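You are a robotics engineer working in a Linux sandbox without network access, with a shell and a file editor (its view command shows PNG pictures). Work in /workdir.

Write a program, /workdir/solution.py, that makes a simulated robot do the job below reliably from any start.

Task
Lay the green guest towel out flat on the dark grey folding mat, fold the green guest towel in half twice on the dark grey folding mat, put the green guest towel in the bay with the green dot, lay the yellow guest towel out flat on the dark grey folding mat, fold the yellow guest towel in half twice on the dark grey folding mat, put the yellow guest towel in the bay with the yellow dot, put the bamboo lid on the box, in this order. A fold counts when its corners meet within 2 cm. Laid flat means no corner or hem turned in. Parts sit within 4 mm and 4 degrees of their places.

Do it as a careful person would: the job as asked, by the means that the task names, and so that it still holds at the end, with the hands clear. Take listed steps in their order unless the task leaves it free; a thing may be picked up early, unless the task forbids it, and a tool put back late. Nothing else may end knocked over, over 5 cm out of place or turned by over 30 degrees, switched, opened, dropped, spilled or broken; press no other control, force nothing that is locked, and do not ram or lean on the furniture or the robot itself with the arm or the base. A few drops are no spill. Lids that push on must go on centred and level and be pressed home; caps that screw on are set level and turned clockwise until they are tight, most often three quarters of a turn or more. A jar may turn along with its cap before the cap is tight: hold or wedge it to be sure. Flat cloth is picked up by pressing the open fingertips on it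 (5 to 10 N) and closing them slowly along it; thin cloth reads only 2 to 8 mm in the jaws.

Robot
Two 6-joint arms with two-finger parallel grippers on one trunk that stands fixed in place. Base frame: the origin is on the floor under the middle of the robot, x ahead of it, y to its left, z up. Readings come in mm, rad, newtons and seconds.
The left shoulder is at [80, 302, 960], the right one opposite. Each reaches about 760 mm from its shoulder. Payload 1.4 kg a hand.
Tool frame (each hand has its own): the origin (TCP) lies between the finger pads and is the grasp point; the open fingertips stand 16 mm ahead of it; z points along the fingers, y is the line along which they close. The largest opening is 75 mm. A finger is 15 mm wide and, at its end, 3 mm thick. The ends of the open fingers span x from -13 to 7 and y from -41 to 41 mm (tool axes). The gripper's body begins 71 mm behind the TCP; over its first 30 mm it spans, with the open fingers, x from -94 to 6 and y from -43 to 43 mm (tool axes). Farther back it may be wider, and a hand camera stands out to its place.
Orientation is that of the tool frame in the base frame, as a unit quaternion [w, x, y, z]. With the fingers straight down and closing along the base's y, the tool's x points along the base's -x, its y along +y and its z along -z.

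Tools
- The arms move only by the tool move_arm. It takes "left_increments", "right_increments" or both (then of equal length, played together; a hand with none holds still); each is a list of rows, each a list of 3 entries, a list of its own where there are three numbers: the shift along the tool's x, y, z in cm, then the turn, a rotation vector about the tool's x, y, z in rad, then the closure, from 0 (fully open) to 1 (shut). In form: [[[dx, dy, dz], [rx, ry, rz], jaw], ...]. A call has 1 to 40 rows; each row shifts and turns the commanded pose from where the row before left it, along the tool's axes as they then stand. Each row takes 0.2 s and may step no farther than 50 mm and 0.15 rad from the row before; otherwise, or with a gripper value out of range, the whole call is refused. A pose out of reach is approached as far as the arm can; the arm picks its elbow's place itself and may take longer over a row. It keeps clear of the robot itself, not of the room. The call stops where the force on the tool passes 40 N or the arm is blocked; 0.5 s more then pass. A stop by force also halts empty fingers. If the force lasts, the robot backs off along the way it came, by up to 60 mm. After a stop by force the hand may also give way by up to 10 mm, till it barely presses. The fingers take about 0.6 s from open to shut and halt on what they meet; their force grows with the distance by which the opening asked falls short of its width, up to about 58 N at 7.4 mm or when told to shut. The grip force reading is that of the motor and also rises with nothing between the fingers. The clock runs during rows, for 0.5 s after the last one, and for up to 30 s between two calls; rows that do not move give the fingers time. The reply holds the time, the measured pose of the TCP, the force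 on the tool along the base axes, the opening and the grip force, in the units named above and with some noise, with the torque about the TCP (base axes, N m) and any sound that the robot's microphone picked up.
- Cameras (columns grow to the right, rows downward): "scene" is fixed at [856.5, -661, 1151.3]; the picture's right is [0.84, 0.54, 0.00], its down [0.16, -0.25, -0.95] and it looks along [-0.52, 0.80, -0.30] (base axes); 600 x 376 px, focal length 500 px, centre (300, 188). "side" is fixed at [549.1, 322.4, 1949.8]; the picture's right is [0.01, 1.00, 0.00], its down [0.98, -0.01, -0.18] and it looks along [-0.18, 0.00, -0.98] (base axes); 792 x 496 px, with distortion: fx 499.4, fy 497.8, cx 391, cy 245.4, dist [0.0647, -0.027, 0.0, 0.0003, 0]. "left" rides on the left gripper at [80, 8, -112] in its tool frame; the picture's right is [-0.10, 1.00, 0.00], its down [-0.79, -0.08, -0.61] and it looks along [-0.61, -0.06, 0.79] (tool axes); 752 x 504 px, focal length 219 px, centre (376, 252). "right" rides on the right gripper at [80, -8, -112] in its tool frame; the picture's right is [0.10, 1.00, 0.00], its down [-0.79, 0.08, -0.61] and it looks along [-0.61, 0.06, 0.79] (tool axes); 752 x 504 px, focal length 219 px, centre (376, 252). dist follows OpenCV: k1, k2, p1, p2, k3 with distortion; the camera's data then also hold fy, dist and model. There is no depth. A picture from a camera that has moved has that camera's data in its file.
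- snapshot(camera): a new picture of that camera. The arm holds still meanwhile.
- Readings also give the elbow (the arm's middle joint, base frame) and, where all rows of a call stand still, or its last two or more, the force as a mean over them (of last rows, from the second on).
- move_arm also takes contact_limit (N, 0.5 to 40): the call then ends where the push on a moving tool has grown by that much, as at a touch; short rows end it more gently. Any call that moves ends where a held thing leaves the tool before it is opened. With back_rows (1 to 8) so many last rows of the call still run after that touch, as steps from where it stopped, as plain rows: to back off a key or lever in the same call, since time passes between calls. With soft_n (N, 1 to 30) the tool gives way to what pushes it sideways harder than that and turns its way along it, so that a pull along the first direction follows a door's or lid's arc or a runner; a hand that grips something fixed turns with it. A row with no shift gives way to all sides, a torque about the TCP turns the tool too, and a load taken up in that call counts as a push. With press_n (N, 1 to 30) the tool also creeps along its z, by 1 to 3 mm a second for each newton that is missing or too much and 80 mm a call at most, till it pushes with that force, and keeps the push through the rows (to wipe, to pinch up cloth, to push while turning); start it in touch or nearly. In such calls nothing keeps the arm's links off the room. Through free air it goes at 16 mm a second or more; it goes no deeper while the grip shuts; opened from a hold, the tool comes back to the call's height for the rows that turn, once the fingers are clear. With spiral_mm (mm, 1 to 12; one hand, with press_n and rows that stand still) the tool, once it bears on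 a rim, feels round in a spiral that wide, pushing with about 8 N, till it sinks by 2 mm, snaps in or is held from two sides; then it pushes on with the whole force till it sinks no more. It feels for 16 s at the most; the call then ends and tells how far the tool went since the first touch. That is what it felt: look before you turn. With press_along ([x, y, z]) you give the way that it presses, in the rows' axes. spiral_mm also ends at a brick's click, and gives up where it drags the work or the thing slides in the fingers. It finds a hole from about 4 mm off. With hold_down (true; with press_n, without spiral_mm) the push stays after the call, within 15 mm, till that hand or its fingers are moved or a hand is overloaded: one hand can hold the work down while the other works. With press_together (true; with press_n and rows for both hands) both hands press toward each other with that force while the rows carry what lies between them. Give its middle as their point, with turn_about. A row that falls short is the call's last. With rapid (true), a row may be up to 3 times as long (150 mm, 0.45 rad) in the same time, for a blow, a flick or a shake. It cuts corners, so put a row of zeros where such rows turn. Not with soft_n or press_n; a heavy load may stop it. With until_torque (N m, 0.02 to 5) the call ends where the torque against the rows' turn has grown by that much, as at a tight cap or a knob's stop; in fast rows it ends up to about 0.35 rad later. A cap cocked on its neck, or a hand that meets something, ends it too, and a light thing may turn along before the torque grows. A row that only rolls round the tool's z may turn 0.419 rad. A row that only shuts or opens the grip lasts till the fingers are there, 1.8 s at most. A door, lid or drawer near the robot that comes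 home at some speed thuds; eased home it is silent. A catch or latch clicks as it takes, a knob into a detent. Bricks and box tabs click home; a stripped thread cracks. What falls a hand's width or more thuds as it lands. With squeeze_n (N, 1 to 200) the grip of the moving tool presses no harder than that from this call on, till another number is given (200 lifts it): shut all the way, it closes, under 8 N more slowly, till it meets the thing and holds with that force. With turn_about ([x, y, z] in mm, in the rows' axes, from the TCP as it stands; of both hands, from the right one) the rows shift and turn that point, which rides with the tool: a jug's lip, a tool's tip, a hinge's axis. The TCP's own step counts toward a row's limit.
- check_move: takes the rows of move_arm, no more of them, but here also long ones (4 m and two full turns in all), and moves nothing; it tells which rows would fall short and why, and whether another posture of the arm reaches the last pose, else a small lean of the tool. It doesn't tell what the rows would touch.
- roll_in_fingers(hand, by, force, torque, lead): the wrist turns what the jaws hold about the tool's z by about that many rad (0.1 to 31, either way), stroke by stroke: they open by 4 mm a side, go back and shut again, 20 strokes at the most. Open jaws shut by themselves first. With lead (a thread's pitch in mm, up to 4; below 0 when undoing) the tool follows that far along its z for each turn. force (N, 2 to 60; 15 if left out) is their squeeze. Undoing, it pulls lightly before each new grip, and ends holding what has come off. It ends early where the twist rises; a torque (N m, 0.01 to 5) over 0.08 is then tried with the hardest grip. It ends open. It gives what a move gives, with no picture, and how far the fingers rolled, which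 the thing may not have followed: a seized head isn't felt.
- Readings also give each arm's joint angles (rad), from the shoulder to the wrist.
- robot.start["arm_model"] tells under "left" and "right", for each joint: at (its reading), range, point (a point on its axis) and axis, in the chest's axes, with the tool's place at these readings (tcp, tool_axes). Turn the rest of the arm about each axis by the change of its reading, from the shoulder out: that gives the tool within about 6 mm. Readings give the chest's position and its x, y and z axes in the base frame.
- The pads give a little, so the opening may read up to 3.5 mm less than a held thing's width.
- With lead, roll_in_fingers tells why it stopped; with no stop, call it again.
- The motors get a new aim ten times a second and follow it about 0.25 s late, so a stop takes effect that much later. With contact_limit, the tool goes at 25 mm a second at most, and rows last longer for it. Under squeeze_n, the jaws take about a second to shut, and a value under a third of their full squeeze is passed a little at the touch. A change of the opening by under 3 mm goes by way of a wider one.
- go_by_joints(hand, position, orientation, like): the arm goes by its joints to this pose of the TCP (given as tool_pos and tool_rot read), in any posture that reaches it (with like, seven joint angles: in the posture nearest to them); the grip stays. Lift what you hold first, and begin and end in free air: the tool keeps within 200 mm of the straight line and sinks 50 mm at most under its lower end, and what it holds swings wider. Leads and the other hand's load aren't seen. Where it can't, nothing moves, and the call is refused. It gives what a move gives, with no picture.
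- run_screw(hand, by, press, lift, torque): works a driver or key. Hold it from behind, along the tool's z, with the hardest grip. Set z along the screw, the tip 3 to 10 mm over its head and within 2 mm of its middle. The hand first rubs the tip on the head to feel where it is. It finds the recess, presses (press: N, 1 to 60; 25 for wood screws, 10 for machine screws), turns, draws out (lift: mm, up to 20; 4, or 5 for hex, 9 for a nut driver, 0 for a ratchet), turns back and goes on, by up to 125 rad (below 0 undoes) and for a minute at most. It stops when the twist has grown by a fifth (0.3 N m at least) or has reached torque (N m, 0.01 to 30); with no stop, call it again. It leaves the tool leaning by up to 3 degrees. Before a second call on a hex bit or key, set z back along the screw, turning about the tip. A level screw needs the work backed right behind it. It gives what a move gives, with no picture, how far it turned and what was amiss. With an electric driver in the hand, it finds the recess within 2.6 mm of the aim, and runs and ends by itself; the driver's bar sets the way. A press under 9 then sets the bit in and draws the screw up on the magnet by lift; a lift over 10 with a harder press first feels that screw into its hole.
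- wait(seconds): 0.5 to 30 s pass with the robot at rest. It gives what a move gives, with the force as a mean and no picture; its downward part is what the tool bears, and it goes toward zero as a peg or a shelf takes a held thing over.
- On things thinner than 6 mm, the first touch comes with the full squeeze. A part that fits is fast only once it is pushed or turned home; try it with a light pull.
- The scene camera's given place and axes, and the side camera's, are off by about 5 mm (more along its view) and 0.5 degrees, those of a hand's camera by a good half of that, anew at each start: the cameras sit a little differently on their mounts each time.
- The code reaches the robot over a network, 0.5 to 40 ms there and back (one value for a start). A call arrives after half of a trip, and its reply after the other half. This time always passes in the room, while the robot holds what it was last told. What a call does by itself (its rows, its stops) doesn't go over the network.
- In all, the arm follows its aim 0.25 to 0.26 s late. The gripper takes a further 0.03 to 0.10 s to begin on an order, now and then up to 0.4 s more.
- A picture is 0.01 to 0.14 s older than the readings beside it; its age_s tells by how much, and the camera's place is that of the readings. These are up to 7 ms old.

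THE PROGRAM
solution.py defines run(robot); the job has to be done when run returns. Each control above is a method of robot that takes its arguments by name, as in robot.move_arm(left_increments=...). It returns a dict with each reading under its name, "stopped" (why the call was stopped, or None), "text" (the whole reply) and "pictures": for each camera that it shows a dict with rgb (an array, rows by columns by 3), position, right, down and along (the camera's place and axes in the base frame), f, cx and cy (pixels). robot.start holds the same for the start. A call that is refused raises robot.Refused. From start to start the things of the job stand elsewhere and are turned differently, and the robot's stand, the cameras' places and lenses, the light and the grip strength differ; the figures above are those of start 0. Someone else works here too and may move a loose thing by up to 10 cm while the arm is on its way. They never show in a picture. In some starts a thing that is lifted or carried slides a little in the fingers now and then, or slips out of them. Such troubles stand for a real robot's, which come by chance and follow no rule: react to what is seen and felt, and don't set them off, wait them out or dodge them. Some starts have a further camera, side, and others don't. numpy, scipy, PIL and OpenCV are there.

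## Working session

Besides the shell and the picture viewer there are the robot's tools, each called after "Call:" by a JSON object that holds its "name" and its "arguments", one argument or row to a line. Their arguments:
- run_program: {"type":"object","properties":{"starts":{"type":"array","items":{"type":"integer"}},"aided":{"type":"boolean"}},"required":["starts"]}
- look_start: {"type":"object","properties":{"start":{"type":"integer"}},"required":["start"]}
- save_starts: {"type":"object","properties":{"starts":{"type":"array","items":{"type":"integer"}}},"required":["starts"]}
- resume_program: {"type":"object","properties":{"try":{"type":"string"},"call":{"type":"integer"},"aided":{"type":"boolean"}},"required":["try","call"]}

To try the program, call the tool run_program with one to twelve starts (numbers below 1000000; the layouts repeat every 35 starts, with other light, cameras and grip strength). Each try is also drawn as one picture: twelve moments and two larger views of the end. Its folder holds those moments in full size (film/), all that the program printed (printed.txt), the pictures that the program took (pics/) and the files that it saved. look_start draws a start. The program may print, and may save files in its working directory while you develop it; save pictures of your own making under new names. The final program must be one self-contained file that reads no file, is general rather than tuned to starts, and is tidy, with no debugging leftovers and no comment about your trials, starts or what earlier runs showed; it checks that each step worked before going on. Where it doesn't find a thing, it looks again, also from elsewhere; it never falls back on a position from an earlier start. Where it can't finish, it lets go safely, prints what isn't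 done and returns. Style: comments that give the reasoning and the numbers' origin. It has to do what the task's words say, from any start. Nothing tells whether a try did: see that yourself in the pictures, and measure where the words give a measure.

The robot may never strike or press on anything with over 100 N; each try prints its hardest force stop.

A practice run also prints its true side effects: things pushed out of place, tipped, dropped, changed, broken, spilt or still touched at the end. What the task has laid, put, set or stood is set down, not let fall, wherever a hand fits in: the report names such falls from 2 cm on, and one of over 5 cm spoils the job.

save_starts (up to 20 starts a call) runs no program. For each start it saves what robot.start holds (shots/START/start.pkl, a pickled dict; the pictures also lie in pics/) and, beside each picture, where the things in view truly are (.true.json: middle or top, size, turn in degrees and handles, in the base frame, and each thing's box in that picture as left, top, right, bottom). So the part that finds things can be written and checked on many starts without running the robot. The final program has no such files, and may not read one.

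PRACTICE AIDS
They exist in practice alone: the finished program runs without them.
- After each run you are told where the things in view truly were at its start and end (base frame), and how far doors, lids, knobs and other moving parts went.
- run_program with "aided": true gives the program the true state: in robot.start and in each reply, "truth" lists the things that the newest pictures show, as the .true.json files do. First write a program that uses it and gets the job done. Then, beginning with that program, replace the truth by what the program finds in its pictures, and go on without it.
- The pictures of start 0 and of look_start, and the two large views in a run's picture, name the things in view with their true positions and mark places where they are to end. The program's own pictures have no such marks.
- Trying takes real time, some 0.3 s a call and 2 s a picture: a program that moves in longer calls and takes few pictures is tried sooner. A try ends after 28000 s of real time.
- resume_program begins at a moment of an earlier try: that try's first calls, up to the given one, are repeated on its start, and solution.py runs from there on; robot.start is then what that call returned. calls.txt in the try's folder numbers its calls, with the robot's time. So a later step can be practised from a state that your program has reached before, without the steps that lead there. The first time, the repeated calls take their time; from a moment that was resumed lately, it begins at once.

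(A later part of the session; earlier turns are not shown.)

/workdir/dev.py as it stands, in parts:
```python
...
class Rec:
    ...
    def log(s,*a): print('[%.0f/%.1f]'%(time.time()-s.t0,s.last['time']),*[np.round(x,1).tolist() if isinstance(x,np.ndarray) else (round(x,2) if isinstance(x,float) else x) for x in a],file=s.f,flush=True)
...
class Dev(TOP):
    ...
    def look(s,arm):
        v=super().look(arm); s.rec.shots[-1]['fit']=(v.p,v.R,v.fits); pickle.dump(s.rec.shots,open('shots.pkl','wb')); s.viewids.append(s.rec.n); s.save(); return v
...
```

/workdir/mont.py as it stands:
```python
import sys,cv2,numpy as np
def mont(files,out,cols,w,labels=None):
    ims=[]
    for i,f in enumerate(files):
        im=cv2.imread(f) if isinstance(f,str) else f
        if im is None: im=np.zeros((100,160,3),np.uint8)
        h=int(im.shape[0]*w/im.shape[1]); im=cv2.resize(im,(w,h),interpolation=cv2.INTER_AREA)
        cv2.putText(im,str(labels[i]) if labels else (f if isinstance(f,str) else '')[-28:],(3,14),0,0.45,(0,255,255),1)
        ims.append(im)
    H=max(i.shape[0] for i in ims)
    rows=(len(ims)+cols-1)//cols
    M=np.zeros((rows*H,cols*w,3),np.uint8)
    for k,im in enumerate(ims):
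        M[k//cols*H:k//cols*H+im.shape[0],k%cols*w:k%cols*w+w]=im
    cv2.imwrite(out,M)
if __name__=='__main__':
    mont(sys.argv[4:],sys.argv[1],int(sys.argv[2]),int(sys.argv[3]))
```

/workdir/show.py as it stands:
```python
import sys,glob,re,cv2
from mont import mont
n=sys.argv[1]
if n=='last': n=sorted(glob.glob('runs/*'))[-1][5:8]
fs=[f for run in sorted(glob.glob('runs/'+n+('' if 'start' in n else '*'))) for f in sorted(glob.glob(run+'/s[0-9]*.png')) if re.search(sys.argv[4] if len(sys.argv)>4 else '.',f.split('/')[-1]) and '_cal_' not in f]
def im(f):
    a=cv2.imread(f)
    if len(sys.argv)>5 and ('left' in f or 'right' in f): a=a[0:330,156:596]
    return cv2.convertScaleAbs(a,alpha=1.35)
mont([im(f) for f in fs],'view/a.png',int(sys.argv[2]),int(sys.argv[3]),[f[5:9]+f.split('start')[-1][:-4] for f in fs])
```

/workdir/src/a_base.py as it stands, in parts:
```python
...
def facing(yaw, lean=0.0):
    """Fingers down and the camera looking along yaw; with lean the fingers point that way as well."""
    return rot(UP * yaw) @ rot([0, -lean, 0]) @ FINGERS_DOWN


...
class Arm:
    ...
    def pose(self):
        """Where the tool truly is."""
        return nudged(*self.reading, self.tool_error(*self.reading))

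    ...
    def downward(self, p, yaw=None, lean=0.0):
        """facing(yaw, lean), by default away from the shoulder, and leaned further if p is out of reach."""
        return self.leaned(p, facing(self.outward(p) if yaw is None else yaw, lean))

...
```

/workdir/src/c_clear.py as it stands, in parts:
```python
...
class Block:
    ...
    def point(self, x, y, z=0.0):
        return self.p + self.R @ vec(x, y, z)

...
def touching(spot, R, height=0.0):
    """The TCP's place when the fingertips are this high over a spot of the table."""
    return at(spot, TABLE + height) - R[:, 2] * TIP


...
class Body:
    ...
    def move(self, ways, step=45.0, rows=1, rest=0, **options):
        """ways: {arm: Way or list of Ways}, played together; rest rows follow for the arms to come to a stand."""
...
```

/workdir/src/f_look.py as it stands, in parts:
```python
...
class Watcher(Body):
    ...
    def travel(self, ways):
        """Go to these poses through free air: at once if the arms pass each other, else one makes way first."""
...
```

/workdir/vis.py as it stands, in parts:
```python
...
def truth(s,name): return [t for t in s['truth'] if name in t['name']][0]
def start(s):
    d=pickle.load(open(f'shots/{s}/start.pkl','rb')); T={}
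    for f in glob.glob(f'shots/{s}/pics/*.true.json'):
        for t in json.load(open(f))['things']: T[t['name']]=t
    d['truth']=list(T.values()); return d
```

View /workdir/view/a.png

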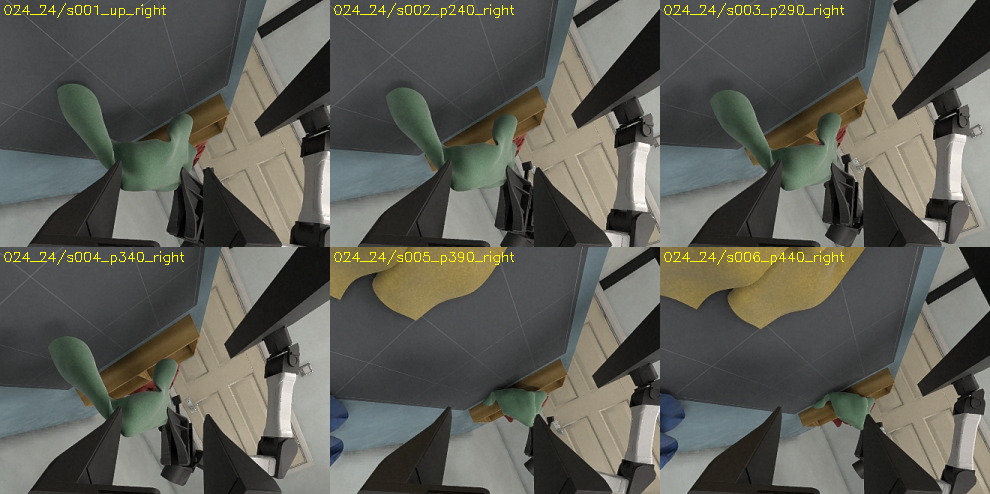

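```bash
cd /workdir; python3 - <<'E'
import vis,json,numpy as np
for n in (2,24):
    d=vis.start(n)
    for t in d['truth']:
        if any(w in t['name'] for w in('lid','box','bay','green g')): print({k:v for k,v in t.items() if k not in('box',)})
for n in range(35):
    d=vis.start(n); T=lambda s:vis.truth(d,s); m=T('folding mat'); a=np.radians(m['yaw']+90); R=np.array([[np.cos(a),-np.sin(a)],[np.sin(a),np.cos(a)]])
    f=lambda p:((np.array(p[:2])-m['top'][:2])@R).astype(int).tolist()
    try: print(n,m['top'][:2],int(m['yaw']+90),'lid',f(T('lid')['centre']),int(T('lid')['yaw']-m['yaw']),'box',f(T('towel box')['centre']),int(T('towel box')['yaw']-m['yaw']),'gbay',f(T('green dot')['top']),'G',f(T('green g')['centre']),'Y',f(T('yellow g')['centre']),'S' if 'side' in d['pictures'] else '')
    except Exception as e: print(n,'?',repr(e))
E
```

```text
{'name': 'green guest towel', 'centre': [463.0, 152.0, 756.0], 'corners': [[470.0, 22.0, 747.0], [588.0, 198.0, 757.0], [547.0, 236.0, 758.0], [355.0, 154.0, 743.0]], 'top_z': 792.0, 'own_corners': [[463.0, 207.0, 743.0], [392.0, 158.0, 743.0], [470.0, 22.0, 747.0], [580.0, 229.0, 777.0]], 'lies_open': 0.44}
{'name': 'bay with the green dot', 'top': [335.0, 365.0, 746.0], 'size': [160.0, 160.0], 'yaw': -90.0}
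{'name': 'bay with the yellow dot', 'top': [505.0, 365.0, 746.0], 'size': [160.0, 160.0], 'yaw': -90.0}
{'name': 'bamboo lid', 'centre': [404.0, -323.0, 758.0], 'size': [176.0, 346.0, 35.0], 'yaw': -85.0, 'tilt': 0, 'foot_top_z': [740.0, 775.0]}
{'name': 'bamboo towel box', 'centre': [420.0, 365.0, 767.0], 'size': [176.0, 346.0, 55.0], 'yaw': -90.0, 'tilt': 0, 'foot_top_z': [740.0, 795.0]}
{'name': 'green guest towel', 'centre': [544.0, 17.0, 759.0], 'corners': [[553.0, -100.0, 743.0], [632.0, -39.0, 743.0], [643.0, 99.0, 779.0], [449.0, 49.0, 758.0]], 'top_z': 795.0, 'own_corners': [[536.0, 76.0, 743.0], [471.0, 21.0, 743.0], [553.0, -100.0, 743.0], [643.0, 99.0, 779.0]], 'lies_open': 0.4}
{'name': 'bay with the green dot', 'top': [385.0, 215.0, 746.0], 'size': [160.0, 160.0], 'yaw': -90.0}
{'name': 'bay with the yellow dot', 'top': [555.0, 215.0, 746.0], 'size': [160.0, 160.0], 'yaw': -90.0}
{'name': 'bamboo lid', 'centre': [449.0, -477.0, 758.0], 'size': [176.0, 346.0, 35.0], 'yaw': -86.0, 'tilt': 0, 'foot_top_z': [740.0, 775.0]}
{'name': 'bamboo towel box', 'centre': [470.0, 215.0, 767.0], 'size': [176.0, 346.0, 55.0], 'yaw': -90.0, 'tilt': 0, 'foot_top_z': [740.0, 795.0]}
0 [431.0, 368.0] 45 lid [13, -385] -1 box [4, 359] 0 gbay [-79, 359] G [70, 149] Y [1, -144] S
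1 [465.0, -95.0] 0 lid [-22, -327] 1 box [5, 360] 0 gbay [-80, 360] G [85, 151] Y [13, -136] S
2 [415.0, 5.0] 0 lid [-11, -328] 5 box [5, 360] 0 gbay [-80, 360] G [48, 147] Y [-30, -143] S
3 [465.0, -95.0] 0 lid [9, -324] -5 box [5, 360] 0 gbay [-80, 360] G [45, 146] Y [-72, -136] S
4 [465.0, -95.0] 0 lid [-25, -351] 0 box [5, 360] 0 gbay [-80, 360] G [37, 144] Y [-3, -132] S
5 [415.0, -45.0] 0 lid [6, -381] -1 box [5, 360] 0 gbay [-80, 360] G [-1, 163] Y [-18, -148] S
6 [415.0, -95.0] 0 lid [-18, -368] -5 box [5, 360] 0 gbay [-80, 360] G [23, 182] Y [-39, -120] S
7 [465.0, 5.0] 0 lid [-4, -345] -7 box [5, 360] 0 gbay [-80, 360] G [26, 175] Y [9, -147] S
8 [415.0, -45.0] 0 lid [16, -360] 0 box [5, 360] 0 gbay [-80, 360] G [-6, 162] Y [-25, -151] S
9 [415.0, -145.0] 0 lid [-3, -322] -2 box [5, 360] 0 gbay [-80, 360] G [39, 165] Y [-25, -128] S
10 [365.0, -95.0] 0 lid [-14, -326] 9 box [5, 360] 0 gbay [-80, 360] G [32, 140] Y [-3, -144] S
11 [365.0, -145.0] 0 lid [0, -354] -4 box [5, 360] 0 gbay [-80, 360] G [13, 150] Y [18, -135] S
12 [465.0, -45.0] 0 lid [2, -343] 0 box [5, 360] 0 gbay [-80, 360] G [2, 183] Y [-69, -107] S
13 [465.0, 5.0] 0 lid [-15, -364] 4 box [5, 360] 0 gbay [-80, 360] G [13, 153] Y [-40, -135] S
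14 [365.0, 5.0] 0 lid [5, -388] -1 box [5, 360] 0 gbay [-80, 360] G [33, 158] Y [24, -133] S
15 [365.0, -45.0] 0 lid [14, -337] 1 box [5, 360] 0 gbay [-80, 360] G [52, 135] Y [-38, -126] S
16 [465.0, -145.0] 0 lid [-11, -337] -3 box [5, 360] 0 gbay [-80, 360] G [17, 138] Y [-10, -151] S
17 [415.0, -45.0] 0 lid [21, -338] 2 box [5, 360] 0 gbay [-80, 360] G [1, 176] Y [-21, -133] S
18 [465.0, -95.0] 0 lid [2, -329] -7 box [5, 360] 0 gbay [-80, 360] G [43, 134] Y [-37, -140] S
19 [465.0, -45.0] 0 lid [14, -349] 1 box [5, 360] 0 gbay [-80, 360] G [27, 160] Y [-37, -142] S
20 [515.0, -95.0] 0 lid [-9, -377] -3 box [5, 360] 0 gbay [-80, 360] G [77, 158] Y [-50, -110] S
21 [465.0, -145.0] 0 lid [-11, -335] 8 box [5, 360] 0 gbay [-80, 360] G [60, 160] Y [-1, -117] S
22 [415.0, -145.0] 0 lid [1, -323] -1 box [5, 360] 0 gbay [-80, 360] G [-6, 155] Y [-63, -119] S
23 [465.0, 5.0] 0 lid [-11, -359] -4 box [5, 360] 0 gbay [-80, 360] G [5, 154] Y [-28, -139] S
24 [465.0, -145.0] 0 lid [-16, -332] 4 box [5, 360] 0 gbay [-80, 360] G [79, 162] Y [-38, -137] S
25 [465.0, 5.0] 0 lid [6, -348] 5 box [5, 360] 0 gbay [-80, 360] G [21, 149] Y [-42, -142] S
26 [415.0, -145.0] 0 lid [2, -377] 4 box [5, 360] 0 gbay [-80, 360] G [2, 137] Y [4, -158] S
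27 [415.0, -145.0] 0 lid [17, -369] -2 box [5, 360] 0 gbay [-80, 360] G [66, 149] Y [21, -123] S
28 [465.0, -95.0] 0 lid [-2, -352] 6 box [5, 360] 0 gbay [-80, 360] G [56, 155] Y [31, -134] S
29 [465.0, -145.0] 0 lid [1, -335] -2 box [5, 360] 0 gbay [-80, 360] G [34, 159] Y [17, -119] S
30 [415.0, -145.0] 0 lid [3, -357] 10 box [5, 360] 0 gbay [-80, 360] G [10, 165] Y [25, -141] S
31 [365.0, -45.0] 0 lid [-3, -320] -2 box [5, 360] 0 gbay [-80, 360] G [47, 165] Y [-38, -144] S
32 [415.0, -145.0] 0 lid [-6, -328] -6 box [5, 360] 0 gbay [-80, 360] G [15, 162] Y [-23, -148] S
33 [465.0, -95.0] 0 lid [14, -341] -5 box [5, 360] 0 gbay [-80, 360] G [80, 161] Y [-35, -97] S
34 [465.0, -45.0] 0 lid [11, -351] 9 box [5, 360] 0 gbay [-80, 360] G [8, 132] Y [14, -137] S
```

```bash
cd /workdir; head -22 runs/018_start2/calls.txt | tr '\n' ';'; cat > solution.py <<'E'
import sys,re; sys.path.insert(0,'/workdir')
from dev import *
def run(robot):
    d=Dev(robot,('018_start2',18)); d.rec.quiet=False
    L,R=d.arms; L.jaw=R.jaw=0
    lid=d.lid; d.log(lid.p,lid.yaw)
    for x,y,z,yaw,lean in ((-40,0,160,0,0.3),(-40,-40,110,1.3,0.6),(-20,-60,70,1.4,0.9),(-80,0,70,0,0.9),(0,0,70,0,0),(-40,60,130,-.9,0.5)):
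        p=lid.point(x,y,z)
        try: d.travel({R:Way(p,R.downward(p,lid.yaw+yaw,lean),75)}); d.look(R)
        except Trouble as t: d.log(t)
    d.blocks=[d.box]
    for x,y in ((-80,0),(0,0),(-100,130)):
        Rm=facing(0,0); p=touching(lid.point(x,y),Rm,60)
        d.move({R:Way(p,Rm,0)},rest=1)
        for h in range(45,-20,-6):
            d.move({R:Way(touching(lid.point(x,y),Rm,h))})
            if R.force[2]>7: break
        d.log('touch',x,y,R.pose[0]+TIP*R.pose[1][:,2])
        d.move({R:Way(p)},rest=1)
E

```

```text
1 1.5 s move_arm;2 1.5 s snapshot;3 1.6 s snapshot;4 9.2 s move_arm;5 9.3 s snapshot;6 9.5 s snapshot;7 12.5 s move_arm;8 12.5 s snapshot;9 12.8 s snapshot;10 14.9 s move_arm;11 14.9 s snapshot;12 15.1 s snapshot;13 17.7 s move_arm;14 17.7 s snapshot;15 17.9 s snapshot;16 19.7 s move_arm;17 19.8 s snapshot;18 19.9 s snapshot;19 24.9 s move_arm;20 24.9 s snapshot;21 25.2 s snapshot;22 26.8 s move_arm;
```

Call:
{"name": "resume_program", "arguments": {
  "try": "018_start2",
  "call": 18,
  "aided": true
}}

```text
start 2: the program crashed; ended at 20 s after 0 calls; force stops 0; side effects: none; picture: runs/025_start2/film.png
truly, at the start (base frame, mm): green guest towel middle [463.0, 152.0, 756.0], its own corners [[463.0, 207.0, 743.0], [392.0, 158.0, 743.0], [470.0, 22.0, 747.0], [580.0, 229.0, 777.0]], 44% lying open; dark grey folding mat top [415.0, 5.0, 740.0], turned -90.0 degrees; bay with the green dot top [335.0, 365.0, 746.0], turned -90.0 degrees; yellow guest towel middle [385.0, -138.0, 754.0], its own corners [[426.0, -129.0, 743.0], [338.0, -201.0, 743.0], [366.0, -108.0, 772.0], [508.0, -44.0, 743.0]], 49% lying open; bay with the yellow dot top [505.0, 365.0, 746.0], turned -90.0 degrees; bamboo lid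 middle [404.0, -323.0, 758.0], turned -85.0 degrees; bamboo towel box middle [420.0, 365.0, 767.0], turned -90.0 degrees
truly, at the end (base frame, mm): green guest towel middle [463.0, 152.0, 756.0], its own corners [[463.0, 207.0, 743.0], [392.0, 158.0, 743.0], [470.0, 22.0, 747.0], [580.0, 229.0, 777.0]], 44% lying open; dark grey folding mat top [415.0, 5.0, 740.0], turned -90.0 degrees; bay with the green dot top [335.0, 365.0, 746.0], turned -90.0 degrees; yellow guest towel middle [385.0, -138.0, 754.0], its own corners [[426.0, -129.0, 743.0], [338.0, -201.0, 743.0], [366.0, -108.0, 772.0], [508.0, -44.0, 743.0]], 49% lying open; bay with the yellow dot top [505.0, 365.0, 746.0], turned -90.0 degrees; bamboo lid middle [404.0, -323.0, 758.0], turned -85.0 degrees; bamboo towel box middle [420.0, 365.0, 767.0], turned -90.0 degrees; red t-shirt middle [430.0, 628.0, 770.0], its own corners (two of the hem, then the upper outer ends) [[383.0, 793.0, 750.0], [447.0, 708.0, 810.0], [558.0, 671.0, 751.0], [331.0, 721.0, 782.0]], the middle of its top edge [493.0, 478.0, 752.0], 19% lying open
Traceback (most recent call last):
  File "solution.py", line 4, in run
    d=Dev(robot,('018_start2',18)); d.rec.quiet=False
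  File "/workdir/dev.py", line 41, in __init__
    run,call=state; S=pickle.load(open(glob.glob('/workdir/runs/%s/states.pkl'%run)[0],'rb')); d=S[max(k for k in S if k<=call)]
                                                                                                   ~~~^^^^^^^^^^^^^^^^^^^^^^^^^
ValueError: max() iterable argument is empty
```

```bash
cd /workdir; grep -v '#' runs/025_start2/log.txt | cut -c1-220; python3 show.py 025 2 752
```

```text
Traceback (most recent call last):
  File "/workdir/show.py", line 10, in <module>
    mont([im(f) for f in fs],'view/a.png',int(sys.argv[2]),int(sys.argv[3]),[f[5:9]+f.split('start')[-1][:-4] for f in fs])
    ~~~~^^^^^^^^^^^^^^^^^^^^^^^^^^^^^^^^^^^^^^^^^^^^^^^^^^^^^^^^^^^^^^^^^^^^^^^^^^^^^^^^^^^^^^^^^^^^^^^^^^^^^^^^^^^^^^^^^^^
  File "/workdir/mont.py", line 10, in mont
    H=max(i.shape[0] for i in ims)
ValueError: max() iterable argument is empty
```

View /workdir/view/a.png

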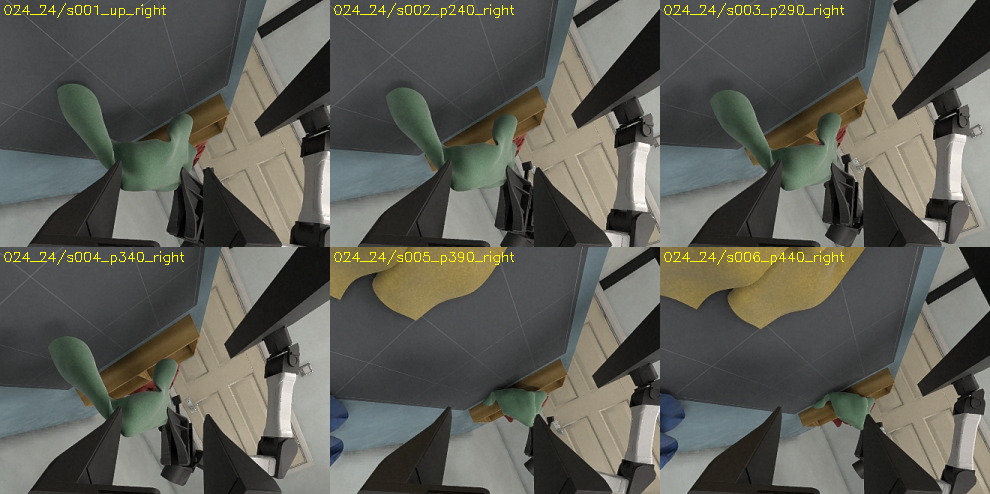

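```bash
cd /workdir; sed -i "s/('018_start2',18)/('018_start2',21)/" solution.py
```

```text
(no output)
```

Call:
{"name": "resume_program", "arguments": {
  "try": "018_start2",
  "call": 21,
  "aided": true
}}

```text
start 2: the program ran to its end; ended at 61 s after 38 calls; force stops 0; side effects: none; picture: runs/026_start2/film.png
truly, at the start (base frame, mm): green guest towel middle [463.0, 152.0, 756.0], its own corners [[463.0, 207.0, 743.0], [392.0, 158.0, 743.0], [470.0, 22.0, 747.0], [580.0, 229.0, 777.0]], 44% lying open; dark grey folding mat top [415.0, 5.0, 740.0], turned -90.0 degrees; bay with the green dot top [335.0, 365.0, 746.0], turned -90.0 degrees; yellow guest towel middle [385.0, -138.0, 754.0], its own corners [[426.0, -129.0, 743.0], [338.0, -201.0, 743.0], [366.0, -108.0, 772.0], [508.0, -44.0, 743.0]], 49% lying open; bay with the yellow dot top [505.0, 365.0, 746.0], turned -90.0 degrees; bamboo lid middle [404.0, -323.0, 758.0], turned -85.0 degrees; bamboo towel box middle [420.0, 365.0, 767.0], turned -90.0 degrees
truly, at the end (base frame, mm): green guest towel middle [463.0, 152.0, 756.0], its own corners [[463.0, 207.0, 743.0], [392.0, 158.0, 743.0], [470.0, 22.0, 747.0], [580.0, 229.0, 777.0]], 44% lying open; dark grey folding mat top [415.0, 5.0, 740.0], turned -90.0 degrees; bay with the green dot top [335.0, 365.0, 746.0], turned -90.0 degrees; yellow guest towel middle [384.0, -138.0, 754.0], its own corners [[426.0, -129.0, 743.0], [338.0, -202.0, 743.0], [366.0, -109.0, 771.0], [508.0, -44.0, 743.0]], 50% lying open; bay with the yellow dot top [505.0, 365.0, 746.0], turned -90.0 degrees; bamboo lid middle [404.0, -323.0, 758.0], turned -85.0 degrees; blue t-shirt middle [727.0, -228.0, 780.0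], its own corners (two of the hem, then the upper outer ends) [[738.0, -225.0, 789.0], [694.0, -366.0, 781.0], [739.0, -257.0, 840.0], [586.0, -131.0, 743.0]], the middle of its top edge [631.0, -216.0, 768.0], 15% lying open
```

```bash
cd /workdir; grep -v '#' runs/026_start2/log.txt | cut -c1-220; python3 show.py 026 2 752
```

```text
[0/25.2] [403.0, -326.3, 740.0] 0.09
[9/29.8] the right hand cannot reach [ 389. -388.  810.]
[9/29.8] the right hand cannot reach [ 323. -334.  810.]
[33/43.8] touch -80 0 [326.6, -333.7, 751.7]
[43/49.7] touch 0 0 [407.3, -326.7, 773.5]
[70/60.2] touch -100 130 [294.1, -205.1, 738.0]
```

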